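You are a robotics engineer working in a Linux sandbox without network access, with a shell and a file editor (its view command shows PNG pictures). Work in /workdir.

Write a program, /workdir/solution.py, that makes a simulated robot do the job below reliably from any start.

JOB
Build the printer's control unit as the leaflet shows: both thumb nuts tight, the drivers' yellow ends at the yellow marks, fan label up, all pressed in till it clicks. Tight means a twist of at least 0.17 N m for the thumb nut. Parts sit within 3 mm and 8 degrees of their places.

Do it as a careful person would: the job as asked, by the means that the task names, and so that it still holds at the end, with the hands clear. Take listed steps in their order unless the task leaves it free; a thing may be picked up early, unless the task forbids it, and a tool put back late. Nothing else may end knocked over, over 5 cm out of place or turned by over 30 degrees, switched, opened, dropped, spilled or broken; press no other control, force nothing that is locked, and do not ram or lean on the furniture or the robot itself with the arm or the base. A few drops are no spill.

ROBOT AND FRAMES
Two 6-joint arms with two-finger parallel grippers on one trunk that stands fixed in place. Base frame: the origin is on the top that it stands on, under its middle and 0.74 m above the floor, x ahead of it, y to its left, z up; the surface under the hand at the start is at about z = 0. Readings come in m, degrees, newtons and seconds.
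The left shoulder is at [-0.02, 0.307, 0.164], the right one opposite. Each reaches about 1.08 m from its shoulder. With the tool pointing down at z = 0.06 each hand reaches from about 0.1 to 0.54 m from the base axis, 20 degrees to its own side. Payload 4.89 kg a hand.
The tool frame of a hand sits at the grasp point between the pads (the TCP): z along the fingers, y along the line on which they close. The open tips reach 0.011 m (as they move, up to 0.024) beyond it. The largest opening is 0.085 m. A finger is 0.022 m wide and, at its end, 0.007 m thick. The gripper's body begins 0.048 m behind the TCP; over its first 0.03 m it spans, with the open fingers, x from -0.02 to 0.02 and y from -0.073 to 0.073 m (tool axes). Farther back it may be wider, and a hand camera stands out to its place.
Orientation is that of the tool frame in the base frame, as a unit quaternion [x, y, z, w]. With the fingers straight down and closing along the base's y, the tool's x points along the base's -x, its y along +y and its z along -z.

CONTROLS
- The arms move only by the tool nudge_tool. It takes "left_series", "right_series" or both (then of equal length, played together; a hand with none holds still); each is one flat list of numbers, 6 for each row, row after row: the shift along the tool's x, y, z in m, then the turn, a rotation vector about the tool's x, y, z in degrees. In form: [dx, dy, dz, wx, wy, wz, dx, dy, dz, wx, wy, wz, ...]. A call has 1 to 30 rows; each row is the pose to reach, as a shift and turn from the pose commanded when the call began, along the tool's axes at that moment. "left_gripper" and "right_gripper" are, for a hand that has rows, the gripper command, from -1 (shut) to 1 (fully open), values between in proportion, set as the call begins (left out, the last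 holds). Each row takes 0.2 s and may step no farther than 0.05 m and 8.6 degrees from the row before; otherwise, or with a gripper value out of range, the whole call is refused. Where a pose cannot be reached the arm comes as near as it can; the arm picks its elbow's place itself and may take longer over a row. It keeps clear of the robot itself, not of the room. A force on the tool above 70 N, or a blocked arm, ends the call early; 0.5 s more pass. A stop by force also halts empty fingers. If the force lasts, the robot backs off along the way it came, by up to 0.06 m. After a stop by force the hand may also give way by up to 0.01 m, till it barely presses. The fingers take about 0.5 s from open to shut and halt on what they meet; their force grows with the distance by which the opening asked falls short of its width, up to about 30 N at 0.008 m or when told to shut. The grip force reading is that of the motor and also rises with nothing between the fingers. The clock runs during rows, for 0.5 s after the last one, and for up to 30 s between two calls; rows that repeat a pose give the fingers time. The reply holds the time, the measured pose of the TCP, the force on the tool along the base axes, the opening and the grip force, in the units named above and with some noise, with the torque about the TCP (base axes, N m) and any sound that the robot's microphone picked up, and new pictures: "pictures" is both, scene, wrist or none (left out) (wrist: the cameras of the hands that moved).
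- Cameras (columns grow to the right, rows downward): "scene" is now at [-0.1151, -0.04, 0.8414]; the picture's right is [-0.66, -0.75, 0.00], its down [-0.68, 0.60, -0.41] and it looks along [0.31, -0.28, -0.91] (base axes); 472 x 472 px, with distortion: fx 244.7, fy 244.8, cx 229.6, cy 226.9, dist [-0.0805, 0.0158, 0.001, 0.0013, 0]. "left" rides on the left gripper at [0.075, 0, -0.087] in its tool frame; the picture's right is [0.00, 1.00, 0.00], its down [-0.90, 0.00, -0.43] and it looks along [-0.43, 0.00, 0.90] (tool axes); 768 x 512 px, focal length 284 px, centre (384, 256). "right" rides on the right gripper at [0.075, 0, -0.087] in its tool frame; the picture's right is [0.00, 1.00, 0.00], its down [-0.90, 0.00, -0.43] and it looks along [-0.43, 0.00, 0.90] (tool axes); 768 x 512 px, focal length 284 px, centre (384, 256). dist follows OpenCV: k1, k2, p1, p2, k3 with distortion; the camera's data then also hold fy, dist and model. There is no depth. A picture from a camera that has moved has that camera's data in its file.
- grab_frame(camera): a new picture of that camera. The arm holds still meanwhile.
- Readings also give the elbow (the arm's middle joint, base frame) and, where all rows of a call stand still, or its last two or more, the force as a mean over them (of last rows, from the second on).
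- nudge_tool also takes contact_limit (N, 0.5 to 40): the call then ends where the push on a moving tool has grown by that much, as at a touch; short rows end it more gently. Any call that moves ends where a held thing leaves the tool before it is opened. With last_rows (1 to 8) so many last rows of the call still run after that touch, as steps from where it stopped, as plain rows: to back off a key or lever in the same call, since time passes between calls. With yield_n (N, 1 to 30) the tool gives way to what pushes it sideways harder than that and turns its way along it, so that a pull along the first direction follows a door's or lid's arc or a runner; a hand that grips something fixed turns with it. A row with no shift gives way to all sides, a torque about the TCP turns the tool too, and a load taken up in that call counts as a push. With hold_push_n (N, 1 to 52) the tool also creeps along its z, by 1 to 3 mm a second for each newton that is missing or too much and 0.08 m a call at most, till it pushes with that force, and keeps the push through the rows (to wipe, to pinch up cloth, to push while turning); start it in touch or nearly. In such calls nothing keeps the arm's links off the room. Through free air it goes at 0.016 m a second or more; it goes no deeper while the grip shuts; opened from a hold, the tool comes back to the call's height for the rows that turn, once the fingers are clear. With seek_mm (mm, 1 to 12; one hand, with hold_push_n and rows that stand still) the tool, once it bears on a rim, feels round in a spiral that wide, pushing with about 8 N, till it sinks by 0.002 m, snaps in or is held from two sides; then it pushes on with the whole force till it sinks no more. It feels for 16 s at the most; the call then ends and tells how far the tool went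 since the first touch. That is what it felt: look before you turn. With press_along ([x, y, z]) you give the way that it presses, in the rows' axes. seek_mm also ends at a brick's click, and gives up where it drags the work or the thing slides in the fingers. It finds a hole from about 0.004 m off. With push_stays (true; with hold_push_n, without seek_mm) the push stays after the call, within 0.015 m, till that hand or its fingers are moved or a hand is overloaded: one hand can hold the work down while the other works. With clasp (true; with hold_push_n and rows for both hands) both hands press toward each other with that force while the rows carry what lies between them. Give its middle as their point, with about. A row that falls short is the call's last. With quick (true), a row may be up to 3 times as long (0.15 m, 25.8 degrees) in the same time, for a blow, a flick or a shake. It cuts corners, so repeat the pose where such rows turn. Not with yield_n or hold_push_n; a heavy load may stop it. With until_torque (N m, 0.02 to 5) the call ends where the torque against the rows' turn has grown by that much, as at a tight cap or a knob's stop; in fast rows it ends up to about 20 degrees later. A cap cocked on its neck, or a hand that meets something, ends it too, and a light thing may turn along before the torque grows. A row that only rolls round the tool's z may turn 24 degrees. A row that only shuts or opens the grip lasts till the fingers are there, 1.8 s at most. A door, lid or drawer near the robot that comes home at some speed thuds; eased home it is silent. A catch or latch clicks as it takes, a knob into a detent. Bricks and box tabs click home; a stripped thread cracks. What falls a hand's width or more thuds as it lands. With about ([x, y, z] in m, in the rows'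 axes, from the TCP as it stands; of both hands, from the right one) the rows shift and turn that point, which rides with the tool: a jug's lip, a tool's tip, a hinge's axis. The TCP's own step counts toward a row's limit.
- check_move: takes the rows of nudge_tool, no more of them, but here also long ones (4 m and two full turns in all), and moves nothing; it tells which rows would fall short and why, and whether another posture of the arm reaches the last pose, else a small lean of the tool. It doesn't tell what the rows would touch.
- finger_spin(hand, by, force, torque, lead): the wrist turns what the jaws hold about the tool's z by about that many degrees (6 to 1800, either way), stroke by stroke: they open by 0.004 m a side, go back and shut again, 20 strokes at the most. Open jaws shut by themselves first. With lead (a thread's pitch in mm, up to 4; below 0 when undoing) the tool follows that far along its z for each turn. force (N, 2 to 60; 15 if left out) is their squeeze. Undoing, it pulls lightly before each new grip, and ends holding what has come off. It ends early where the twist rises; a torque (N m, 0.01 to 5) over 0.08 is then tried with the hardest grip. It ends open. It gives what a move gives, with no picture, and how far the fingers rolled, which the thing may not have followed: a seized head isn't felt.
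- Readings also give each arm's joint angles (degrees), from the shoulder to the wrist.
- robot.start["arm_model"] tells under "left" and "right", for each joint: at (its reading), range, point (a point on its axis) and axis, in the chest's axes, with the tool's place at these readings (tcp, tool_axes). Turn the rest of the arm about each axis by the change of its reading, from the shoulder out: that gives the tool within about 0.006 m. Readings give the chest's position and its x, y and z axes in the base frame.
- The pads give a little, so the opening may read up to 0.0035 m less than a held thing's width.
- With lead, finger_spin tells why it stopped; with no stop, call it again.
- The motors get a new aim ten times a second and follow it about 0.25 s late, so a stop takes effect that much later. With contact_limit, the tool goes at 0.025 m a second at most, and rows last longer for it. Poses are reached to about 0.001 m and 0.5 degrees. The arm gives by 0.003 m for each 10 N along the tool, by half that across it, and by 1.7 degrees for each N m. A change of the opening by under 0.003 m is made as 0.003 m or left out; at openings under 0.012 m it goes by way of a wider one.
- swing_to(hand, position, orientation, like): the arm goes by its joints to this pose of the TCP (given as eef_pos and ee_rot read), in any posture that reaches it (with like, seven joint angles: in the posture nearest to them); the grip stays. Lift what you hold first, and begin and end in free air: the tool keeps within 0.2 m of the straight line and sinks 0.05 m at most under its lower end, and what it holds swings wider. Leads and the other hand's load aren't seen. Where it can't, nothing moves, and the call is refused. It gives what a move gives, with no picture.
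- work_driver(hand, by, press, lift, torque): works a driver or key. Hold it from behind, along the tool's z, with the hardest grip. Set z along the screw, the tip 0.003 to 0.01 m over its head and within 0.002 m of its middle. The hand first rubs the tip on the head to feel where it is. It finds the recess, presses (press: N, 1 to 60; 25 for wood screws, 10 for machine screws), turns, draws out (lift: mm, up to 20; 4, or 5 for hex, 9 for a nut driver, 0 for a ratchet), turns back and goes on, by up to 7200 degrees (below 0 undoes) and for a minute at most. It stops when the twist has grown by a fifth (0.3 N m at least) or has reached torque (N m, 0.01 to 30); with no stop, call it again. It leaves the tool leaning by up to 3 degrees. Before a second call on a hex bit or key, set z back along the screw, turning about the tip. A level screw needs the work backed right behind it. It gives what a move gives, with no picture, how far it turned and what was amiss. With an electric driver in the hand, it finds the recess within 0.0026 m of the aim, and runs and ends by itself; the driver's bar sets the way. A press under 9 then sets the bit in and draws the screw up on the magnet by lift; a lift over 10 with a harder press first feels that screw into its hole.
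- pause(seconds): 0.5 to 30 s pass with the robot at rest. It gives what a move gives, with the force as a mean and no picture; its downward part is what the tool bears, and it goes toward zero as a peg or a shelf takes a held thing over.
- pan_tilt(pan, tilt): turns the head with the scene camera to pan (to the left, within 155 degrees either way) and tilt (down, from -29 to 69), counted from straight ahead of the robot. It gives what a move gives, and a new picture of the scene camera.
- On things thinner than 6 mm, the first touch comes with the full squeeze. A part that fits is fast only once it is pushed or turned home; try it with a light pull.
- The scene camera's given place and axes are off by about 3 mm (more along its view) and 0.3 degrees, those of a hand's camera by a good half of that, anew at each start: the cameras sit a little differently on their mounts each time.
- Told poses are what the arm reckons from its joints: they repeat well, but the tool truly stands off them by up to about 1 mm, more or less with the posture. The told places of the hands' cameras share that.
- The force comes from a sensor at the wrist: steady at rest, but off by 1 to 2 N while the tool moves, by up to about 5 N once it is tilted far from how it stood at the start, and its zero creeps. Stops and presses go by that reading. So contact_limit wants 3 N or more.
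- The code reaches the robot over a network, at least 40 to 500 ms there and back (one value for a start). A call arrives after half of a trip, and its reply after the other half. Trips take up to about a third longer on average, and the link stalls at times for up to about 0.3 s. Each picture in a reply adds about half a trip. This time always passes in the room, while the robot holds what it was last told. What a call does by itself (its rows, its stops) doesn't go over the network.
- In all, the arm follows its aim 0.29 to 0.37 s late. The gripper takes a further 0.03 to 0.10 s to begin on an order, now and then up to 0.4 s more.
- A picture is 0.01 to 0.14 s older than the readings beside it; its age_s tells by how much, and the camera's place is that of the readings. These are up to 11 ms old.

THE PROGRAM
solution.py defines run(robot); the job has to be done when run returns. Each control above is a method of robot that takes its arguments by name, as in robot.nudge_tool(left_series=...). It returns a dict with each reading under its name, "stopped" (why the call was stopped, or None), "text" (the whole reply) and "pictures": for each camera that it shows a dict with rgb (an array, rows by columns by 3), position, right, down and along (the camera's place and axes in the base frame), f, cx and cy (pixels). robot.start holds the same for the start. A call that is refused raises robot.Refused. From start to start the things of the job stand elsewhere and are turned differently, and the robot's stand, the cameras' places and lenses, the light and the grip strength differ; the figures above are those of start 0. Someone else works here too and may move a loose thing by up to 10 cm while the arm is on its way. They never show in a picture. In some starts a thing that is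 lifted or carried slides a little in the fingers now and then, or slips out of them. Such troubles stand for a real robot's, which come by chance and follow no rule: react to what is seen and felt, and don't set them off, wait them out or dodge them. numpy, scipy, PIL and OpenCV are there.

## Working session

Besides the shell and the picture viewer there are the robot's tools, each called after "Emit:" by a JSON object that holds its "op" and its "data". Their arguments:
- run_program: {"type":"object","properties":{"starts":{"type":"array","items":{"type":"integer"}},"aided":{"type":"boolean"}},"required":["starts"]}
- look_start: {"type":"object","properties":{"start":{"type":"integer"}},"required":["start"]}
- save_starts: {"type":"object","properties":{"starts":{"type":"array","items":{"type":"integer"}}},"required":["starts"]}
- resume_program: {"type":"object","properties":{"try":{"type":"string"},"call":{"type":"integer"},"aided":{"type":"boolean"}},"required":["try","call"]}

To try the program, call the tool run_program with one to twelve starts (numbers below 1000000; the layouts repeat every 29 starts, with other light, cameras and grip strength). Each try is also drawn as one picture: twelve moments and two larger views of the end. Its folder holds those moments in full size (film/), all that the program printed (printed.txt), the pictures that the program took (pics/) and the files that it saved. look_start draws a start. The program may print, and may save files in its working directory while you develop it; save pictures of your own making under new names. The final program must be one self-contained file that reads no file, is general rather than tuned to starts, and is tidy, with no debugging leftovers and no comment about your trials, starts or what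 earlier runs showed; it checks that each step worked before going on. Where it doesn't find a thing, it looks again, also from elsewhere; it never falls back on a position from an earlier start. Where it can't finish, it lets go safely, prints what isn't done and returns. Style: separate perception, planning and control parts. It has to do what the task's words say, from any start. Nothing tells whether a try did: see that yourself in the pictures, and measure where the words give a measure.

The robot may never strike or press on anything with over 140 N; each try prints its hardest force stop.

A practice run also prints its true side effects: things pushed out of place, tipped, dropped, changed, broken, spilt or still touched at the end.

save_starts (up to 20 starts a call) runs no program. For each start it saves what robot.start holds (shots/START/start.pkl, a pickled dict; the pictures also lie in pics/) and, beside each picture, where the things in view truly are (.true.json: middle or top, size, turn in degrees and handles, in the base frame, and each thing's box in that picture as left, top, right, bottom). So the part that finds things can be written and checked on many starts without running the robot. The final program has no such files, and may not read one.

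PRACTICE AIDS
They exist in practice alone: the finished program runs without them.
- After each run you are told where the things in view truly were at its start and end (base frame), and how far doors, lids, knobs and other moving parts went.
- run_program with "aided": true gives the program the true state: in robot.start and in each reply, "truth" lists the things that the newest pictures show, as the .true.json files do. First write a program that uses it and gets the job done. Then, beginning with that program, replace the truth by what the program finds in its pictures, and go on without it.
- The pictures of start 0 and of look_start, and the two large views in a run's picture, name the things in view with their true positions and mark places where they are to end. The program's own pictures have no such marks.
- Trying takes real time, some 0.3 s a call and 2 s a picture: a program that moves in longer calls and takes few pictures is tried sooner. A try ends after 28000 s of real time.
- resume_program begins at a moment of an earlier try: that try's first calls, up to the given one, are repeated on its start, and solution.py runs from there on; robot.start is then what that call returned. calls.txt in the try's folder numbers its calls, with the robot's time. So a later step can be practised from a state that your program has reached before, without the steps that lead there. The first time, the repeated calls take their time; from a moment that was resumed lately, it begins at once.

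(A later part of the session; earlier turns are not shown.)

```bash
cd /workdir; cat src/40_scene.py; cat src/20_models.py
```

```text
class Thing:
    """Something at a known pose; a raised thing lies on another, not on the table."""

    def __init__(self, kind, frame, raised=False):
        self.kind, self.frame, self.raised = kind, frame, raised

    @property
    def centre(self):
        return apply(self.frame, self.kind.shape.centre)

    def seat(self, offset):
        """A level place on the thing."""
        seat = self.frame @ offset
        return flat_pose(*seat[:3, 3], yaw_of(seat))

    def relocate(self, colourings, reach, trust):
        """Find the thing near where it is thought to be; returns the best sighting, convincing or not."""
        best = sight(self.kind, colourings, self.frame)
        if self.raised:
            best = best._replace(bareness=0.7)
        else:
            other = search(self.kind, colourings, self.centre * (1, 1, 0), reach)
            best = other if other.worth > best.worth + trust else best
        if best.is_convincing:
            self.frame = self.kind.nearest_twin(best.frame, self.frame)
        return best

    def refit(self, picture, offset):
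        """Fit the unit or the stand so that a place on it is where a picture shows it; tells whether it
        is still about where it was. The board's outline is left out, as its shadow looks much like it."""
        def fitted(start):
            frame = start
            for twists, reduction, margin in ((ON_TABLE, 2, 4 * MM), (ON_SUPPORT, 1, 1.5 * MM)):
                view = picture.within(marks, frame, margin) if 'pcb' in marks.materials else picture
                frame, likeness = fit_pose(marks, [view], frame, twists, (reduction,), 5)
            sight_line = (frame @ offset - picture.eye)[:3, 3]
            frame = shifted(frame, -sight_line * frame[2, 3] / sight_line[2])
            return likeness - 50 * max(distance(frame @ offset, start @ offset) - 3 * MM, 0), frame

        marks, level = self.kind.marks, flat_pose(*self.frame[:2, 3], 0, yaw_of(self.frame))
        if np.sum(picture.covered_by(marks, level, 0) & picture.usable) < 1000:
            return True
        fits = [fitted(level)]
        if fits[0][0] < 0.6:
            rough, likeness = fit_pose(self.kind.shape, [picture], level, ON_TABLE, (4, 2), 5)
            fits += [fitted(rough), (min(likeness, 0.4), rough)]
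        quality, frame = max(fits, key=lambda fit: fit[0])
        if quality > 0.38:
            self.frame = frame
        return quality > 0.38


class Scene:
    """What is known of the table: the unit as far as it is built, loose things and clutter."""

    def __init__(self, arm_bases):
        self.arm_bases, self.survey, self.clutter = arm_bases, None, unsurveyed_heights()
        self.unit, self.done, self.loose, self.guesses = None, [], [], {}

    def remap(self, pictures):
        """Start anew from pictures of the whole table; tells whether the chassis is in them."""
        survey, kind = Survey([Colouring(picture) for picture in pictures], self.arm_bases), unit_kind(self.done)
        views = survey.views(kind, self.unit.centre) if self.unit else None
        sightings = itertools.chain([sight(kind, views, self.unit.frame)] if views else [], survey.sightings(kind))
        found = next((sighting for sighting in sightings if sighting.worth > 1.55), None)
        if found is None:
            return False
        self.survey, self.unit, self.loose, self.guesses = survey, Thing(kind, found.frame), [], {}
        self.explain(self.unit)
        for kind in (BOARD, BRIDGE, STAND):
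            found = None if any(step.kind is kind for step in self.done) else next(survey.sightings(kind), None)
            if found and found.worth > 1.9:
                self.add(Thing(kind, found.frame))
        return True

    def suspects(self, kind):
        """Things that may be of a kind and haven't been looked at closely yet."""
        if kind not in self.guesses:
            self.guesses[kind] = self.survey.sightings(kind)
        for guess in self.guesses[kind]:
            yield Thing(kind, guess.frame)
        for stand, holder in itertools.product(self.known(STAND), HOLDERS * (kind in FUSES)):
            yield Thing(kind, stand.seat(holder), raised=True)

    def known(self, kind):
        return [thing for thing in self.loose if thing.kind is kind]

    def add(self, thing):
        self.loose.append(thing)
        self.explain(thing)

    def explain(self, thing):
        self.survey.explain([thing])
        self.clutter = self.survey.heights()

    def learn(self, picture):
        colouring = Colouring(picture)
        self.survey.carve(colouring)
        self.clutter = self.survey.heights()
        return colouring

    def tick_off(self, step):
        self.done.append(step)
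        self.unit.kind = unit_kind(self.done)

    def take_back(self):
        self.done.pop()
        self.unit.kind = unit_kind(self.done)

    def terrain(self, without=None):
        things = self.loose + [self.unit] * (self.unit is not None)
        return Terrain(self.clutter, [thing for thing in things if thing is not without])


def fit_in_hand(kind, colouring, tool, expected, up):
    """How a part sits in the tool frame, or None if that can't be seen.

    The picture tells little about its distance from the camera. That follows from the height at which
    it was picked up (`up` is in the tool frame), or else from the way in which it can have slid.
    """
    def fitted(guess, turns, handicap):
        twists = freedoms(tool[:3, :3], (1.5, 0.5, 1.5), (0, turns, 0))
        frame, likeness = fit_pose(kind.marks, [picture], tool @ guess, twists, (2, 1))
        worth, frame = likeness + 0.6 * colouring.match(kind.shape, frame)[0], inverse(tool) @ frame
        return worth - handicap - 0.005 * angle_between(frame, expected) / DEG, likeness, frame

    picture, centre = colouring.picture, apply(expected, kind.shape.centre)
    fits = [fitted(expected, 0, 0)]
    if fits[0][1] < 0.7:
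        fits += [fitted(shifted(expected, -up * drop * MM), 0, 0.03) for drop in (3, 6, 9)]
    _, likeness, frame = max(fits, key=lambda fit: fit[0])
    fits += [fitted(twisted(frame, np.array([0, 0, 0, 0, tilt * DEG, 0]), centre), 5, 0.06)
             for tilt in ((0,) if likeness > 0.6 else (0, 14, -14))]
    _, likeness, frame = max(fits, key=lambda fit: fit[0])
    if likeness < 0.4:
        return None
    ray, shift = unit(centre - (inverse(tool) @ picture.eye)[:3, 3]), apply(frame, kind.shape.centre) - centre
    if np.linalg.norm(np.cross(shift, ray)) > 2 * MM or angle_between(frame, expected) > 0.1 * DEG:
        doubt = np.eye(3) + 9 * (np.outer(up, up) + np.outer(tool[2, :3], tool[2, :3]))
    else:
        doubt = np.eye(3) - 0.75 * np.outer(up, up)
    noise = 0.04 * np.eye(3) + np.outer(ray, ray) * (40 * MM / kind.shape.radius) ** 2
    return shifted(frame, doubt @ np.linalg.solve(doubt + noise, shift) - shift)


# =============================================================================
# The kit: shapes (mm, origin under the middle), handles and places
# =============================================================================

def placed(pieces, frame):
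    """The pieces shifted and turned about z by a frame."""
    return [Piece(piece.material, piece.outline @ frame[:2, :2].T + frame[:2, 3],
                  piece.z0 + frame[2, 3], piece.z1 + frame[2, 3]) for piece in pieces]


def pin_headers(spacing, count, top):
    pieces = []
    for x in (-spacing / 2, spacing / 2):
        pieces += block('black', x, 0, 2.5, 2.54 * count, 5.9, top)
        for i in range(count):
            pieces += block('brass', x, (i - (count - 1) / 2) * 2.54, 1, 1, 0, 5.9)
    return pieces


def driver_pieces():
    pieces = (pin_headers(12.7, 8, 8) + block('purple', 0, 0, 15.2, 20.3, 8, 9.6)
              + block('yellow', 0, -7.2, 9.7, 5.3, 9.6, 14.6) + rod('steel', 0, -7.2, 1.3, 14.6, 14.9, 8)
              + block('navy base', 0, 2.5, 12, 12, 9.6, 12))
    for fin in range(5):
        pieces += block('navy', (fin - 2) * 2.72, 2.5, 1, 12, 12, 23.5)
    return pieces


def relay_pieces():
    return pin_headers(14, 4, 8.1) + block('white', 0, 0, 19.6, 15.7, 8.1, 24)


def radio_pieces():
    return (pin_headers(21.1, 8, 8.6) + block('black pcb', 0, 0, 24, 22.2, 8.6, 10.3)
            + block('steel', 0, 0, 16.9, 19.5, 10.3, 19.3) + rod('brass nut', 0, 0, 3, 19.3, 23.4, 6)
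            + rod('black antenna', 0, 0, 4.5, 23.4, 37.2))


def terminal_pieces():
    pieces = block('green', 0, 0, 18.6, 12.6, 7, 20.8) + block('green plug', 0, 0, 15.2, 8.5, 0, 7)
    for x in (-4.5, 4.5):
        pieces += rod('black', x, 0, 2, 20.8, 20.9, 8)
        pieces += block('copper', x, -4.6, 4.2, 1.6, 20.8, 21.6) + block('copper', x, 4.6, 4.2, 1.6, 20.8, 21.6)
    return pieces


def fuse_pieces(colour):
    return (block(colour, 0, 0, 5, 18.8, 6.8, 19) + block(colour + ' lettering', 0, 0, 4, 8, 19, 19.05)
            + block('steel', 0, -4.7, 0.8, 5.3, 0, 6.8) + block('steel', 0, 4.7, 0.8, 5.3, 0, 6.8))


def nut_pieces():
    return (rod('brass', 0, 0, 11.8, 8.5, 18, 24) + rod('brass collar', 0, 0, 6.1, 0, 8.5)
            + rod('black', 0, 0, 3, -0.05, 18.05))


def fan_pieces():
    pieces = (block('black', 0, 0, 50, 50, 0, 15) + rod('black well', 0, 0, 23.1, 15, 15.05, 24)
              + block('black', 0, 0, 46, 2.6, 15, 15.1) + block('black', 0, 0, 2.6, 46, 15, 15.1)
              + rod('white', 0, 0, 10.4, 15, 15.2, 24))
    for x, y in itertools.product((-20, 20), repeat=2):
        pieces += rod('black hole', x, y, 3, 15, 15.05)
    return pieces


def bridge_pieces():
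    pieces = block('orange', 0, 0, 52, 128, 50, 54) + rod('open', 0, 0, 14, 54, 54.05, 16)
    for side in (-1, 1):
        pieces += block('orange', 0, side * 62, 52, 4, 8.3, 50) + block('orange', 0, side * 62, 39, 4, 0, 8.3)
        pieces += block('orange', side * 24.5, 0, 3, 120, 42, 50)
    for x, y in itertools.product((-20, 20), repeat=2):
        pieces += rod('orange peg', x, y, 2.6, 54, 64, 8)
    return pieces


HOLDER_XS = (-20.1, 20.1)


def stand_pieces():
    pieces = block('steel', 0, 0, 72, 40, 0, 4.3)
    for x in HOLDER_XS:
        pieces += socket('steel holder', x, 0, 8.4, 22.5, 4.3, 12, 2.3) + block('black', x, 0, 2.4, 17, 4.3, 9)
    return pieces


DRIVER_XS, TERMINAL_XS = (-64, -34.5, -5, 24.5, 54), (-46, -17, 12)
STUDS, POSTS = ((-78, -43), (78, 43)), ((-78, 16), (78, -43))
BOARD_TOP, SOCKET_TOP = 2, 10.2
BOARD_ON_CHASSIS = pose(np.array([-50, 0, 13.3]) * MM)


def board_pieces():
    def slots(x, y, spacing, length):
        return sum((socket('black', x + side * spacing / 2, y, 5, length, BOARD_TOP, SOCKET_TOP, 0.9)
                    for side in (-1, 1)), [])

    pieces = block('pcb', 0, 0, 170, 100, 0, BOARD_TOP) + slots(-52, -2, 14, 14.2) + slots(52, -2, 21, 23.2)
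    for x, y in STUDS + POSTS:
        pieces += rod('brass', x, y, 5.7, BOARD_TOP, 2.05, 16) + rod('open', x, y, 2.7, BOARD_TOP, 2.1)
    for x in DRIVER_XS:
        pieces += slots(x, 31, 12.7, 23.3) + block('yellow', x, 15.6, 12.3, 5.2, BOARD_TOP, 2.05)
    for x in TERMINAL_XS:
        pieces += socket('green', x, -36, 20, 14, BOARD_TOP, SOCKET_TOP, 1.2)
    for colour, x in (('red', 39), ('blue', 62)):
        pieces += block(colour, x, -34, 17, 29, BOARD_TOP, 2.05)
        pieces += socket('black', x, -34, 6, 19.7, BOARD_TOP, SOCKET_TOP, 0.9)
    pieces += block('steel', 2.5, -3.1, 34, 16, BOARD_TOP, 5)
    for fin in range(8):
        pieces += block('steel', 2.5 + (fin - 3.5) * 4.6, -3.1, 1.8, 16, 5, 27.7)
    return pieces


def fixture_pieces():
    """The studs, posts, bridge sockets and printed outline, in the frame of the seated board."""
    pieces = []
    for x, y in STUDS + POSTS:
        pieces += rod('brass', x, y, 4.8, -9, 0) + rod('steel', x, y, 2.3, 0, 13 if (x, y) in STUDS else 6, 8)
    for side in (-1, 1):
        pieces += socket('orange', 0, side * 62.5, 47, 10.2, -9, 1, 1.5)
        pieces += block('steel line', 0, side * 49.7, 166, 0.8, -9, -8.95)
        pieces += block('steel line', side * 84.8, 0, 0.8, 96, -9, -8.95)
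    return pieces


def chassis_pieces():
    return (block('steel', 0, 0, 304, 144.6, 0, 4) + placed(fixture_pieces(), BOARD_ON_CHASSIS)
            + block('steel supply', 107.2, 7.7, 70.5, 112.2, 4, 40) + block('white', 107.7, -20.5, 60.6, 43.2, 40, 40.05)
            + block('black', 107.5, -53, 58, 10, 4, 17))


def grounded(shape, rotation):
    """The pose in which a turned shape touches the table, with its centre of mass over the origin."""
    x, y, _ = rotation @ shape.mass_centre
    return pose((-x, -y, -np.min(shape.vertices @ rotation[2])), rotation)


def resting_poses(shape, lying):
    """The ways in which a shape can lie: upright, in the given turns (axis, degrees) and however
    else its outline allows."""
    turns = [(0, 0)] + [(axis, angle * DEG) for axis, angle in lying]
    for axis in (0, 1):
        plane = [1 - axis, 2]
        hull = cv2.convexHull(np.float32(shape.vertices[:, plane] / MM))[:, 0] * MM
        for a, b in zip(hull, np.roll(hull, -1, 0)):
            along, up = unit(b - a), np.zeros(3)
            foot = np.dot(shape.mass_centre[plane] - a, along)
            up[plane] = unit(shape.mass_centre[plane] - a - foot * along)
            if 2 * MM < foot < np.linalg.norm(b - a) - 2 * MM:
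                turns.append((axis, np.arctan2(up[1] - up[0], up[2])))
    return [grounded(shape, turn(axis, angle)) for axis, angle in turns]


def stands_firmly(shape, rest):
    """Whether a shape that rests like this would come back from a lean of 12 degrees."""
    points, height = apply(rest, shape.vertices), apply(rest, shape.mass_centre)[2]
    feet = cv2.convexHull(np.float32(points[points[:, 2] < 2 * MM, :2] / MM))
    return cv2.pointPolygonTest(feet, (0, 0), True) * MM > height * np.tan(12 * DEG)


Handle = namedtuple('Handle', 'axis low high')


def handles(axes, x, y, width, depth, z0, z1):
    """A box (mm) that the fingers may pinch along each of the named axes."""
    low, high = np.array([x - width / 2, y - depth / 2, z0]), np.array([x + width / 2, y + depth / 2, z1])
    return [Handle('xy'.index(axis), low * MM, high * MM) for axis in axes]


Fit = namedtuple('Fit', 'travel catch floor top spread')


def fit(travel, catch, floor, top, spread=0):
    """How a part goes into its place, in mm: how far it sinks in all, under what height it is surely
    in, how high above its foot the fingers stay, and how high and far apart they can press on it."""
    return Fit(*np.multiply((travel, catch, floor, top, spread), MM))


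class Kind:
    """A kind of part; it looks the same in `symmetry` turns about its z."""

    def __init__(self, name, colour, pieces, grips=(), symmetry=1, fit=None, lying=(), marks=None):
        self.name, self.colour, self.shape, self.handles, self.fit = name, colour, Shape(pieces), grips, fit
        self.marks = Shape(marks) if marks else self.shape
        size = self.shape.high - self.shape.low
        self.is_large, self.is_squat = self.shape.radius > 40 * MM, size[2] < 0.8 * min(size[:2])
        self.twins = [flat_pose(0, 0, 0, 2 * np.pi * i / symmetry) for i in range(symmetry)]
        self.rests = []
        for rest in resting_poses(self.shape, lying):
            if all((rest @ twin)[2, :3] @ other[2, :3] < 0.95 for twin in self.twins for other in self.rests):
                self.rests.append(rest)
        if self.is_large and self.is_squat:
            del self.rests[1:]
        self.firm_rests = [rest for rest in self.rests if stands_firmly(self.shape, rest)]

    def rest_of(self, frame):
        """The resting pose that is most like a pose on the table."""
        return max((rest @ twin for rest in self.rests for twin in self.twins),
                   key=lambda rest: round(rest[2, :3] @ frame[2, :3], 3))

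    def nearest_twin(self, frame, other):
        return min((frame @ twin for twin in self.twins), key=lambda twin: angle_between(twin, other))

    def settled(self, frame):
        """The pose that a part comes to rest in when it is let go on the table like this."""
        toppling = Rotation.align_vectors([UP], [frame[:3, :3] @ self.rest_of(frame)[2, :3]])[0].as_matrix()
        return shifted(grounded(self.shape, toppling @ frame[:3, :3]), apply(frame, self.shape.mass_centre) * (1, 1, 0))


BOARD = Kind('board', 'pcb', board_pieces(), handles('yx', 2.5, -3.1, 34, 16, 12, 27.7), 1, fit(13, 3, 13, 27.7))
NUT = Kind('thumb nut', 'brass', nut_pieces(), handles('x', 0, 0, 23.6, 23.6, 8.5, 18), 12, fit(11, 7, 10.3, 18))
DRIVER = Kind('driver', 'navy', driver_pieces(),
              handles('x', 0, 2.5, 12, 12, 9.6, 23.6) + handles('y', 0, 0, 15.2, 20.7, 5.9, 9.6),
              1, fit(5.9, 3.7, 10, 23.6))
RADIO = Kind('radio', 'black', radio_pieces(),
             handles('xy', 0, 0, 16.9, 19.5, 10.3, 19.3) + handles('x', 0, 0, 24, 21, 5.9, 10.3),
             2, fit(5.9, 3.7, 10.6, 19.3, 12), [(0, 100)])
RELAY = Kind('relay', 'white', relay_pieces(), handles('xy', 0, 0, 19.6, 15.7, 8.1, 24), 2, fit(5.9, 3.7, 9, 24))
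TERMINAL = Kind('terminal block', 'green', terminal_pieces(), handles('xy', 0, 0, 18.6, 12.6, 7, 20.8),
                2, fit(7, 4.4, 9.5, 21.2))
FUSES = RED_FUSE, BLUE_FUSE = [
    Kind(colour + ' fuse', colour, fuse_pieces(colour), handles('xy', 0, 0, 5, 18.8, 6.8, 19),
         2, fit(6.8, 4.2, 8, 19)) for colour in ('red', 'blue')]
BRIDGE = Kind('fan bridge', 'orange', bridge_pieces(),
              handles('x', 0, 0, 52, 24, 42, 54) + handles('y', 0, -62, 52, 4, 8.3, 42)
              + handles('y', 0, 62, 52, 4, 8.3, 42), 2, fit(8.3, 4.8, 12, 54, 34))
FAN = Kind('fan', 'black', fan_pieces(), handles('xy', 0, 0, 50, 50, 0, 15), 4, fit(10, 6, 3, 15, 42))
STAND = Kind('fuse stand', 'steel', stand_pieces(), symmetry=2)
HOLDERS = [pose(np.array([x, 0, 5.2]) * MM) for x in HOLDER_XS]


class Step:
    """A part and its seat on the chassis, given in the frame of the seated board (mm)."""

    def __init__(self, kind, x, y, z):
        self.kind, self.seat = kind, BOARD_ON_CHASSIS @ pose(np.array([x, y, z]) * MM)


LEAFLET = ([Step(BOARD, 0, 0, 0)] + [Step(NUT, x, y, BOARD_TOP) for x, y in STUDS]
           + [Step(DRIVER, x, 31, SOCKET_TOP - 5.9) for x in DRIVER_XS]
           + [Step(RADIO, 52, -2, SOCKET_TOP - 5.9), Step(RELAY, -52, -2, SOCKET_TOP - 5.9)]
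           + [Step(TERMINAL, x, -36, SOCKET_TOP - 7) for x in TERMINAL_XS]
           + [Step(RED_FUSE, 39, -34, SOCKET_TOP - 6.8), Step(BLUE_FUSE, 62, -34, SOCKET_TOP - 6.8)]
           + [Step(BRIDGE, 0, 0, -7.3), Step(FAN, 0, 0, 46.7)])
KIT = [step.kind for step in LEAFLET]


def unit_kind(steps):
    """The chassis with the parts of these steps on it."""
    parts = [piece for step in steps for piece in placed(step.kind.shape.pieces, step.seat)
             if step.kind is BOARD or piece.z1 > BOARD_ON_CHASSIS[2, 3] + (SOCKET_TOP + 0.1) * MM]
    marks = [piece for piece in fixture_pieces() if not (parts and piece.material == 'steel line')]
    return Kind('chassis', 'steel', chassis_pieces() + parts, marks=placed(marks, BOARD_ON_CHASSIS) + parts)


# =============================================================================
# The robot: gripper geometry and arm kinematics
# =============================================================================

PAD_WIDTH, PAD_LENGTH, PAD_THICKNESS, PAD_CORNER, FULL_GAP = 22 * MM, 37.5 * MM, 6.5 * MM, 3.5 * MM, 85 * MM
SIDEWAYS = pose(rotation=np.array([[0, 0, 1], [1, 0, 0], [0, 1, 0]]))
FACE_ON = pose(rotation=np.array([[0, 1, 0], [0, 0, 1], [1, 0, 0]]))


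def fingertip_reach(gap):
    """How far the fingertips stand beyond the TCP at this opening."""
    return np.sqrt(0.0575 ** 2 - (0.037 - (FULL_GAP - gap) / 2) ** 2) - 0.033


def pad_outline(tip):
    """The face of a pad as (z, x) corners in the tool frame."""
    half, c = PAD_WIDTH / 2, PAD_CORNER
    side = [(tip - PAD_LENGTH, half), (tip - c, half), (tip - 0.3 * c, half - 0.3 * c), (tip, half - c)]
    return np.array([(z, -x) for z, x in side] + side[::-1])


def pads_shape(gap):
    """Both pads, to be drawn at tool @ FACE_ON."""
    outline, pieces = pad_outline(fingertip_reach(gap)), []
    for side in (-1, 1):
        for material, depths in (('pad', (0, 1.3 * MM)), ('finger', (1.3 * MM, PAD_THICKNESS))):
            pieces.append(Piece(f'{material} {side}', outline, *sorted(side * (gap / 2 + np.array(depths)))))
    return Shape(pieces)


def linkage_shape(gap):
    """The links that carry the pads and, after them, the palm; to be drawn at tool @ SIDEWAYS."""
    inner, tip = gap / 2 / MM, fingertip_reach(gap) / MM
    knuckle = 68 if inner < 30 else 72
    outlines = [(8, [(inner + 6, tip - 5), (inner + 11, tip - 9), (inner + 14, tip - 22), (inner + 14, tip - 40),
                     (inner + 6, tip - 40)]),
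                (14, [(inner, tip - 37), (inner + 11, tip - 36), (inner + 27, tip - 43), (inner + 27, tip - 56),
                      (inner, tip - 50)]),
                (14, [(inner + 20, tip - 44), (inner + 33, tip - 47), (knuckle, -68), (knuckle - 2, -96), (42, -96)]),
                (20, [(inner + 5, tip - 41), (inner + 17, tip - 44), (20, -86), (5, -82), (inner + 2, tip - 50)]),
                (20, [(0, -48), (25, -50), (42, -80), (0, -96)])]
    return Shape([Piece('link', cv2.convexHull(np.float32(outline) * np.float32((side, 1)))[:, 0] * MM,
                        -half * MM, half * MM) for half, outline in outlines for side in (-1, 1)])


def edge_points(shape, spacing):
    """Points along all edges of a shape."""
    points = []
    for piece in shape.pieces:
        rim = np.vstack([np.linspace(a, b, int(np.linalg.norm(b - a) / spacing) + 1, endpoint=False)
                         for a, b in zip(piece.outline, np.roll(piece.outline, -1, 0))])
        for z in np.linspace(piece.z0, piece.z1, int((piece.z1 - piece.z0) / spacing) + 2):
            corners = rim if z in (piece.z0, piece.z1) else piece.outline
            points.append(np.column_stack([corners, np.full(len(corners), z)]))
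    return np.vstack(points)


def housing_points():
    """The gripper's housing, the camera on its stalk and the box opposite, in the tool frame."""
    pieces = block('box', -44, 0, 28, 28, -121, -87) + block('stalk', 55, 0, 36, 10, -125, -108)
    for z in range(-105, -280, -25):
        pieces += rod('housing', 0, 0, 38, z - 12, z, 20)
    camera = apply(pose((0.08, 0, -0.101), turn(1, -25 * DEG)),
                   edge_points(Shape(block('camera', 0, 0, 24, 24, -12, 12)), 9 * MM))
    return np.vstack([edge_points(Shape(pieces), 13 * MM), camera])


@functools.cache
def gripper_points(gap_mm):
    """Points on the fingers, and points on the rest of the gripper, in the tool frame."""
    links = linkage_shape(gap_mm * MM).pieces
    fingers = [apply(FACE_ON, edge_points(pads_shape(gap_mm * MM), 2.5 * MM)),
               apply(SIDEWAYS, edge_points(Shape(links[:2]), 5 * MM))]
    return np.vstack(fingers), np.vstack([apply(SIDEWAYS, edge_points(Shape(links[2:]), 8 * MM)), housing_points()])


class Chain:
    """The kinematics of one arm, with its elbow up and its wrist not flipped."""
    UPPER, FORE, DROP, OFFSET, TOOL = 0.425, 0.392, 0.1, 0.134, 0.242

    def __init__(self, name, start):
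        model = start['arm_model'][name]
        self.side = 1 if name == 'right' else -1
        self.shoulder = np.add(start['chest position'], model['point'][0])
        self.limits = np.delete(model['range'], 2, 0) * DEG
        self.flange = np.array([[-1, 0, 0], [0, 0, self.side], [0, self.side, 0]])

    def _joints_in_plane(self, q):
        """The elbow, the forearm's end and the wrist centre as (outward, sideways, up)."""
        pitch = q[1] + q[2] - q[3]
        elbow = self.UPPER * np.array([np.sin(q[1]), 0, np.cos(q[1])])
        end = elbow + self.FORE * np.array([np.sin(q[1] + q[2]), 0, np.cos(q[1] + q[2])])
        return elbow, end, end + (self.DROP * np.cos(pitch), self.side * self.OFFSET, -self.DROP * np.sin(pitch))

    def tool(self, q):
        plane = turn(2, self.side * q[0])
        rotation = plane @ turn(1, q[1] + q[2] - q[3]) @ turn(0, -self.side * q[4]) @ turn(1, q[5]) @ self.flange
        wrist = self.shoulder + plane @ self._joints_in_plane(q)[2]
        return pose(wrist + self.TOOL * rotation[:, 2], rotation)

    def solve(self, frame, margin=0.0):
        """The joint angles for a pose of the tool, or None."""
        wrist = frame[:3, 3] - self.TOOL * frame[:3, 2] - self.shoulder
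        outward_squared = wrist[0] ** 2 + wrist[1] ** 2 - self.OFFSET ** 2
        if outward_squared < 0.07 ** 2:
            return None
        outward = np.sqrt(outward_squared)
        heading = wrap(np.arctan2(wrist[1], wrist[0]) - np.arctan2(self.side * self.OFFSET, outward))
        local = turn(2, -heading) @ frame[:3, :3]
        bend, pitch = np.arccos(np.clip(self.side * local[1, 2], -1, 1)), np.arctan2(-local[0, 2], -local[2, 2])
        x, z = outward - self.DROP * np.cos(pitch), wrist[2] + self.DROP * np.sin(pitch)
        cosine = (x * x + z * z - self.UPPER ** 2 - self.FORE ** 2) / (2 * self.UPPER * self.FORE)
        if not -0.93 < cosine < 0.95 or not 15 * DEG < bend < 165 * DEG:
            return None
        elbow = np.arccos(cosine)
        lift = np.arctan2(x, z) - np.arctan2(self.FORE * np.sin(elbow), self.UPPER + self.FORE * cosine)
        roll = (turn(1, pitch) @ turn(0, -self.side * bend)).T @ local @ self.flange.T
        q = np.array([self.side * heading, lift, elbow, (lift + elbow - pitch + np.pi / 2) % (2 * np.pi) - np.pi / 2,
                      bend, np.arctan2(roll[0, 2], roll[0, 0])])
        return q if np.all(q > self.limits[:, 0] + margin) and np.all(q < self.limits[:, 1] - margin) else None

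    def spheres(self, q):
        """Rows of (x, y, z, radius) round the base and upper arm, the forearm, the wrist and the hand."""
        def row(a, b, count, radius):
            share = np.arange(count)[:, None] / (count - 1)
            return np.column_stack([a + share * np.subtract(b, a), np.full(count, radius)])

        def moved(frame, *rows):
            rows = np.vstack(rows)
            return np.column_stack([apply(frame, rows[:, :3]), rows[:, 3]])

        elbow, end, wrist = self._joints_in_plane(q)
        plane, aside = pose(self.shoulder, turn(2, self.side * q[0])), np.array([0, self.side * self.OFFSET, 0])
        return (moved(plane, row((0, 0, -0.16), (0, 0, 0), 5, 0.064), row(0.4 * aside, 1.15 * aside, 3, 0.068),
                      row(aside, elbow + aside, 10, 0.068)),
                moved(plane, row(elbow, end, 10, 0.06)),
                moved(plane, row(end, end + aside, 4, 0.058), row(end + aside, wrist, 3, 0.05)),
                moved(self.tool(q), row((0, 0, -0.27), (0, 0, -0.11), 5, 0.045),
                      [(0.08, 0, -0.1, 0.048), (-0.045, 0, -0.1, 0.036)],
                      row((0, -0.062, -0.085), (0, -0.046, 0), 3, 0.034),
                      row((0, 0.062, -0.085), (0, 0.046, 0), 3, 0.034)))
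```

```bash
cd /workdir; cat src/30_fit.py src/32_camera.py; cat dev/t93.py
```

```text
# =============================================================================
# Perception: pictures, drawing shapes into them and fitting their poses
# =============================================================================

class Picture:
    """A pinhole picture with the pose of its camera (x right, y down, z along)."""

    def __init__(self, rgb, eye, focal, centre, usable=None):
        self.rgb, self.eye, self.focal, self.centre = rgb, eye, focal, np.asarray(centre, float)
        self.usable = np.ones(rgb.shape[:2], bool) if usable is None else usable
        self.size, self.balance = np.array(rgb.shape[1::-1]), None

    @classmethod
    def from_reply(cls, data):
        rgb, focal, centre = np.asarray(data['rgb']), data['f'], (data['cx'], data['cy'])
        usable = None
        if data.get('dist') is not None:
            lens = np.array([[focal, 0, centre[0]], [0, data.get('fy', focal), centre[1]], [0, 0, 1]])
            ideal = np.array([[focal, 0, centre[0]], [0, focal, centre[1]], [0, 0, 1]])
            u, v = cv2.initUndistortRectifyMap(lens, np.asarray(data['dist'], float), None, ideal,
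                                               rgb.shape[1::-1], cv2.CV_32FC1)
            usable = (u >= 0) & (v >= 0) & (u <= rgb.shape[1] - 1) & (v <= rgb.shape[0] - 1)
            rgb = cv2.remap(rgb, u, v, cv2.INTER_CUBIC, borderMode=cv2.BORDER_REPLICATE)
        eye = pose(data['position'], axes_from(data['along'], np.asarray(data['down'], float)))
        return cls(rgb, eye, focal, np.array(centre) - 0.5, usable)

    def reduced(self, factor):
        if factor == 1:
            return self
        size = self.size // factor
        cut = np.s_[:size[1] * factor, :size[0] * factor]
        rgb = cv2.resize(self.rgb[cut], size, interpolation=cv2.INTER_AREA)
        usable = cv2.resize(self.usable[cut] * np.uint8(255), size, interpolation=cv2.INTER_AREA)
        return Picture(rgb, self.eye, self.focal / factor, (self.centre + 0.5) / factor - 0.5, usable == 255)

    def project(self, points):
        local = apply(inverse(self.eye), points)
        return self.centre + self.focal * local[..., :2] / np.maximum(local[..., 2:], 5 * MM)

    def rays(self, pixels):
        local = (np.asarray(pixels) - self.centre) / self.focal
        return np.concatenate([local, np.ones_like(local[..., :1])], -1) @ self.eye[:3, :3].T

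    def on_level(self, pixels, z):
        """The points at height z that these pixels show."""
        rays = self.rays(pixels)
        return self.eye[:3, 3] + rays * (z - self.eye[2, 3]) / np.minimum(rays[..., 2:], -1e-3)

    def shows(self, points):
        pixels = np.round(self.project(points)).astype(int)
        inside = np.all((pixels >= 0) & (pixels < self.size), -1)
        pixels = np.clip(pixels, 0, self.size - 1)
        return inside & self.usable[pixels[..., 1], pixels[..., 0]]

    def window(self, shape, frame, margin, clip=True):
        """Left, top, right and bottom of the pixels round a shape."""
        pixels = self.project(apply(frame, shape.vertices))
        low = np.floor(pixels.min(0)).astype(int) - margin
        high = np.ceil(pixels.max(0)).astype(int) + margin + 1
        if clip:
            low, high = np.clip(low, 0, self.size), np.clip(high, 0, self.size)
        return (*low, *high)

    def draw(self, shape, frame, window, fine=1):
        """Shade numbers and inverse depths of a shape, with fine x fine samples a pixel."""
        left, top, right, bottom = window
        size = np.array([right - left, bottom - top]) * fine
        shades, nearness = np.zeros(size[::-1], np.uint16), np.zeros(size[::-1], np.float32)
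        local = inverse(self.eye) @ frame
        points, normals = apply(local, shape.vertices), shape.normals @ local[:3, :3].T
        offsets = np.sum(normals * apply(local, shape.anchors), 1)
        focal, centre = self.focal * fine, (self.centre - (left, top) + 0.5) * fine - 0.5
        near = 1 / np.maximum(points[:, 2], 5 * MM)
        pixels = centre + focal * points[:, :2] * near[:, None]
        columns = ((np.arange(size[0]) - centre[0]) / focal).astype(np.float32)
        rows = ((np.arange(size[1]) - centre[1]) / focal).astype(np.float32)[:, None]
        shown = np.flatnonzero(offsets < -1e-4)
        corners = pixels[shape.faces[shown]]
        low, high = np.maximum(corners.min(1), 0).astype(int), np.minimum(corners.max(1) + 2, size).astype(int)
        faces = zip(np.int32(np.round((corners - low[:, None]) * 16)), low.tolist(), high.tolist(),
                    (normals[shown] / offsets[shown, None]).tolist(), near[shape.faces[shown]].max(1).tolist(),
                    shape.shade_of[shown])
        for outline, (u0, v0), (u1, v1), (a, b, c), nearest, shade in faces:
            if u1 > u0 and v1 > v0:
                plane = np.minimum(a * columns[u0:u1] + (b * rows[v0:v1] + c), nearest)
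                plane *= cv2.fillConvexPoly(np.zeros(plane.shape, np.uint8), outline, 1, shift=4)
                so_far = nearness[v0:v1, u0:u1]
                shades[v0:v1, u0:u1][plane > so_far] = shade
                np.maximum(so_far, plane, out=so_far)
        return shades, nearness

    def covered_by(self, shape, frame, margin):
        """The pixels that show a shape or lie within a margin of it."""
        shades, _ = self.draw(shape, frame, (0, 0, *self.size))
        return cv2.dilate(shades, disc(margin)) > 0

    def only(self, pixels):
        picture = Picture(self.rgb, self.eye, self.focal, self.centre, self.usable & pixels)
        picture.balance = self.balance
        return picture

    def without(self, shape, frame):
        return self.only(~self.covered_by(shape, frame, 4))

    def within(self, shape, frame, margin):
        """The picture with all left out that isn't a margin (m) inside of a shape's outline."""
        width = int(margin * self.focal / (self.eye[2, 3] - apply(frame, shape.centre)[2]))
        return self.only(cv2.erode(np.uint8(self.covered_by(shape, frame, 0)), disc(width)) > 0)

    def behind(self, spheres):
        """The pixels in which spheres, given as rows of (x, y, z, radius), hide what lies on the table."""
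        rays = self.rays(np.moveaxis(np.indices(self.size // 4), 0, -1) * 4 + 1.5)
        rays /= np.linalg.norm(rays, axis=2, keepdims=True)
        hidden = np.zeros(rays.shape[:2], bool)
        for offset, radius in zip(spheres[:, :3] - self.eye[:3, 3], spheres[:, 3]):
            along = rays @ offset
            inside = along ** 2 - offset @ offset + radius ** 2
            entry = self.eye[2, 3] + rays[..., 2] * (along - np.sqrt(np.abs(inside)))
            hidden |= (along > 0) & (inside > 0) & (entry > 25 * MM)
        return cv2.resize(np.uint8(hidden.T), self.size, interpolation=cv2.INTER_NEAREST) > 0


def disc(radius):
    return cv2.getStructuringElement(cv2.MORPH_ELLIPSE, (2 * radius + 1, 2 * radius + 1))


def blur(image, sigma):
    return cv2.GaussianBlur(image, (0, 0), sigma, borderType=cv2.BORDER_REPLICATE)


def local_mean(image, weight, sigma):
    return blur(image * weight[..., None], sigma) / (blur(weight, sigma)[..., None] + 1e-12)


class Overlay:
    """A shape drawn over a picture, each shade in the colour that the picture has there."""
    FINE, SOFTNESS, DETAIL = 3, 1.05, 3.0

    def __init__(self, picture, shape, frame):
        self.picture, self.shape = picture, shape
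        self.window = left, top, right, bottom = picture.window(shape, frame, 9)
        self.empty = min(right - left, bottom - top) < 12
        if self.empty:
            return
        self.seen = blur(picture.rgb[top:bottom, left:right] / np.float32(255), 0.6)
        fine, nearness = picture.draw(shape, frame, self.window, self.FINE)
        middle = np.s_[self.FINE // 2::self.FINE, self.FINE // 2::self.FINE]
        self.shades = fine[middle]
        lettering = cv2.dilate(shape.lettered[self.shades], disc(2)) > 0
        self.usable = np.float32(picture.usable[top:bottom, left:right] & ~lettering)
        self.nearness = cv2.dilate(np.ascontiguousarray(nearness[middle]), np.ones((5, 5)))
        self.active = (self.nearness > 0) & (self.usable > 0)
        self.empty = self.active.sum() < 30
        if self.empty:
            return
        outside = self.usable * (self.nearness == 0)
        self.ground = local_mean(self.seen, outside + np.float32(1e-4) * self.usable, 2.5)
        self.colours = np.zeros((len(shape.materials), 3), np.float32)
        self.colours += self._shade_means(self.seen)
        for _ in range(2):
            self.colours = np.clip(self.colours + self._shade_means(self.seen - self.paint(fine)), 0, 1)
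        self.painted = self.paint(fine)
        self.residual = self.detail(self.seen - self.painted)[self.active]

    def _shade_means(self, image):
        shades, weight, count = self.shades.ravel(), self.usable.ravel(), len(self.colours)
        sums = [np.bincount(shades, image[..., i].ravel() * weight, count) for i in range(3)]
        area = np.bincount(shades, weight, count)
        fallback = image[self.active].mean(0)
        return ((np.column_stack(sums) + 0.01 * fallback) / (area[:, None] + 0.01)).astype(np.float32)

    def paint(self, fine):
        table = np.zeros((len(self.colours), 4), np.float32)
        table[1:, :3], table[0, 3] = self.colours[1:], 1
        layers = cv2.resize(np.take(table, fine, 0), self.seen.shape[1::-1], interpolation=cv2.INTER_AREA)
        layers = blur(layers, self.SOFTNESS)
        return layers[..., :3] + layers[..., 3:] * self.ground

    def detail(self, image):
        return image - local_mean(image, self.usable + np.float32(1e-4), self.DETAIL)

    def likeness(self):
        """How well the drawn edges match those in the picture, from -1 to 1."""
        if self.empty:
            return 0.0
        seen, painted = self.detail(self.seen)[self.active], self.detail(self.painted)[self.active]
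        return float(np.sum(seen * painted) / np.sqrt(np.sum(seen ** 2) * np.sum(painted ** 2) + 1e-12))

    def slopes(self, twists, centre):
        """How the drawing changes under each of these twists of the shape."""
        rows, columns = np.nonzero(self.active)
        pixels = np.column_stack([columns + self.window[0], rows + self.window[1]])
        points = self.picture.eye[:3, 3] + self.picture.rays(pixels) / self.nearness[self.active][:, None]
        along_u = cv2.Sobel(self.painted, -1, 1, 0, ksize=1, scale=0.5)[self.active]
        along_v = cv2.Sobel(self.painted, -1, 0, 1, ksize=1, scale=0.5)[self.active]
        change, out = np.zeros_like(self.seen), []
        for twist in twists:
            moved = points + 1e-5 * (twist[:3] + np.cross(twist[3:], points - centre))
            flow = (self.picture.project(moved) - pixels) / 1e-5
            change[self.active] = -along_u * flow[:, :1] - along_v * flow[:, 1:]
            out.append(self.detail(change)[self.active].ravel())
        return np.column_stack(out).astype(float)

    def weights(self):
        size = np.sum(self.residual ** 2, 1)
        scale = max(2.5 * np.mean(size), 1e-5)
        return np.repeat(1 / (scale + size), 3)


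def freedoms(rotation, shifts, turns):
    """Twists along and about three axes, each as large as is to be expected (mm, degrees)."""
    twists = np.zeros((6, 6))
    twists[:3, :3] = (rotation * shifts).T * MM
    twists[3:, 3:] = (rotation * turns).T * DEG
    return twists[np.any(twists, 1)]


ON_TABLE = freedoms(np.eye(3), (8, 8, 0), (0, 0, 12))
ON_SUPPORT = freedoms(np.eye(3), (8, 8, 1.5), (0, 0, 12))


def likeness_of(shape, pictures, frame):
    return np.mean([Overlay(picture, shape, frame).likeness() for picture in pictures])


def fit_pose(shape, pictures, guess, twists, reductions=(2, 1), rounds=6):
    """Move a shape along the given twists till its edges lie on those in the pictures.

    Returns the pose and its likeness.
    """
    centre, amounts, frame, overlays = apply(guess, shape.centre), np.zeros(len(twists)), guess, []
    for factor in reductions:
        views = [picture.reduced(factor) for picture in pictures]
        if factor == 1 < reductions[0] and likeness_of(shape, views, guess) > likeness_of(shape, views, frame):
            amounts, frame = np.zeros(len(twists)), guess
        for _ in range(rounds):
            overlays = [Overlay(view, shape, frame) for view in views]
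            normal, pull, sweep = np.eye(len(twists)), -amounts, 0.0
            for overlay in overlays:
                if not overlay.empty:
                    slopes = overlay.slopes(twists, centre)
                    weighted = slopes.T * overlay.weights() / 4
                    normal, pull = normal + weighted @ slopes, pull + weighted @ overlay.residual.ravel()
            step = 1.3 * np.linalg.solve(normal, pull)
            amounts = amounts + step
            before, frame = frame, twisted(guess, amounts @ twists, centre)
            for view in views:
                moves = view.project(apply(frame, shape.vertices)) - view.project(apply(before, shape.vertices))
                sweep = max(sweep, np.abs(moves).max())
            if sweep < 0.08:
                break
    return frame, float(np.mean([overlay.likeness() for overlay in overlays]))


class HandCamera:
    """Where a hand camera truly sits on its gripper, as told by the pads in its picture."""

    def __init__(self, picture, tool, gap):
        picture.usable = ~picture.covered_by(linkage_shape(gap), tool @ SIDEWAYS, 0)
        twists = freedoms(tool[:3, :3], (2, 2, 2), (0, 0, 0))
        pads, _ = fit_pose(pads_shape(gap), [picture], tool @ FACE_ON, twists, (3, 2, 1))
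        self.mount, self.balance = FACE_ON @ inverse(pads) @ picture.eye, WhiteBalance()

    def corrected(self, picture, tool, gap, spheres):
        """The picture with its camera's true place, and with the gripper and these spheres left out."""
        picture.eye = tool @ self.mount
        picture.usable = ~(picture.covered_by(linkage_shape(gap), tool @ SIDEWAYS, 4)
                           | picture.covered_by(pads_shape(gap), tool @ FACE_ON, 2) | picture.behind(spheres))
        picture.balance = self.balance
        self.balance.learn(picture)
        return picture
# in-hand fits vs truth
exec(open('/workdir/dev/rp.py').read())
ims=[]; E=[]; K={}; cv2.setNumThreads(1)
for r in sum((RUNS(x) for x in sys.argv[1].split(',')),[]):
    last=None
    for m in metas(r):
        if m['tag']=='hand' and (len(sys.argv)<3 or m['kind'] in sys.argv[2].split(',')):
            k=KINDS[m['kind']]; p=pic(m); e=m['expected']
            if last is not None and last['kind']==m['kind'] and np.allclose(last['up'],m['up']): e=last['e']
            m['e']=e; last=m
            gap=[x for x in metas.cache[r] if x['tag']=='pic' and x['n']==m['n']][0]['gap'] if hasattr(metas,'cache') else None
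            f=FIT(k,p,m,e) if 'FIT' in globals() else fit_in_hand(k,Colouring(p),m['tool'],e,m['up']); g=e if f is None else f
            l=Overlay(p,k.marks,m['tool']@g).likeness(); c=apply(m['tool']@g,k.shape.centre)
            T=sorted(m['truth'],key=lambda t:np.linalg.norm(np.array(t['centre'])-c))[0]
            err=(c-np.array(T['centre']))@m['tool'][:3,:3]*1e3; tilt=np.arccos(np.clip((m['tool']@g)[2,2],-1,1))/DEG-T.get('tilt',0)
            E.append((*err,tilt,l)); ag=Colouring(p).match(k.shape,m['tool']@g)[0]; K.setdefault(k.name,[]).append((l,ag))
            if f is None or np.abs(err).max()>1.8 or abs(tilt)>3 or distance(f,e)>2.5*MM or angle_between(f,e)>0.002:
                print(r[-3:],m['n'],m['kind'],'NONE' if f is None else '',round(l,2),round(ag,2),rel(np.eye(4),pose(g[:3,3]-e[:3,3],g[:3,:3]@e[:3,:3].T)),'ERR',np.round(err,1),round(tilt,1))
                ims.append(tile(p,k.shape,m['tool']@g,190,f"{r[-3:]} {m['n']} {l:.2f}"))
E=np.array(E); print(len(E),np.median(E,0).round(2),np.median(np.abs(E),0).round(2))
for k,v in K.items(): print(k,len(v),np.percentile(v,(5,50),axis=0).T.round(2).tolist())
if ims: sheet(ims[:40],8,os.environ.get('OUT','a'))
```

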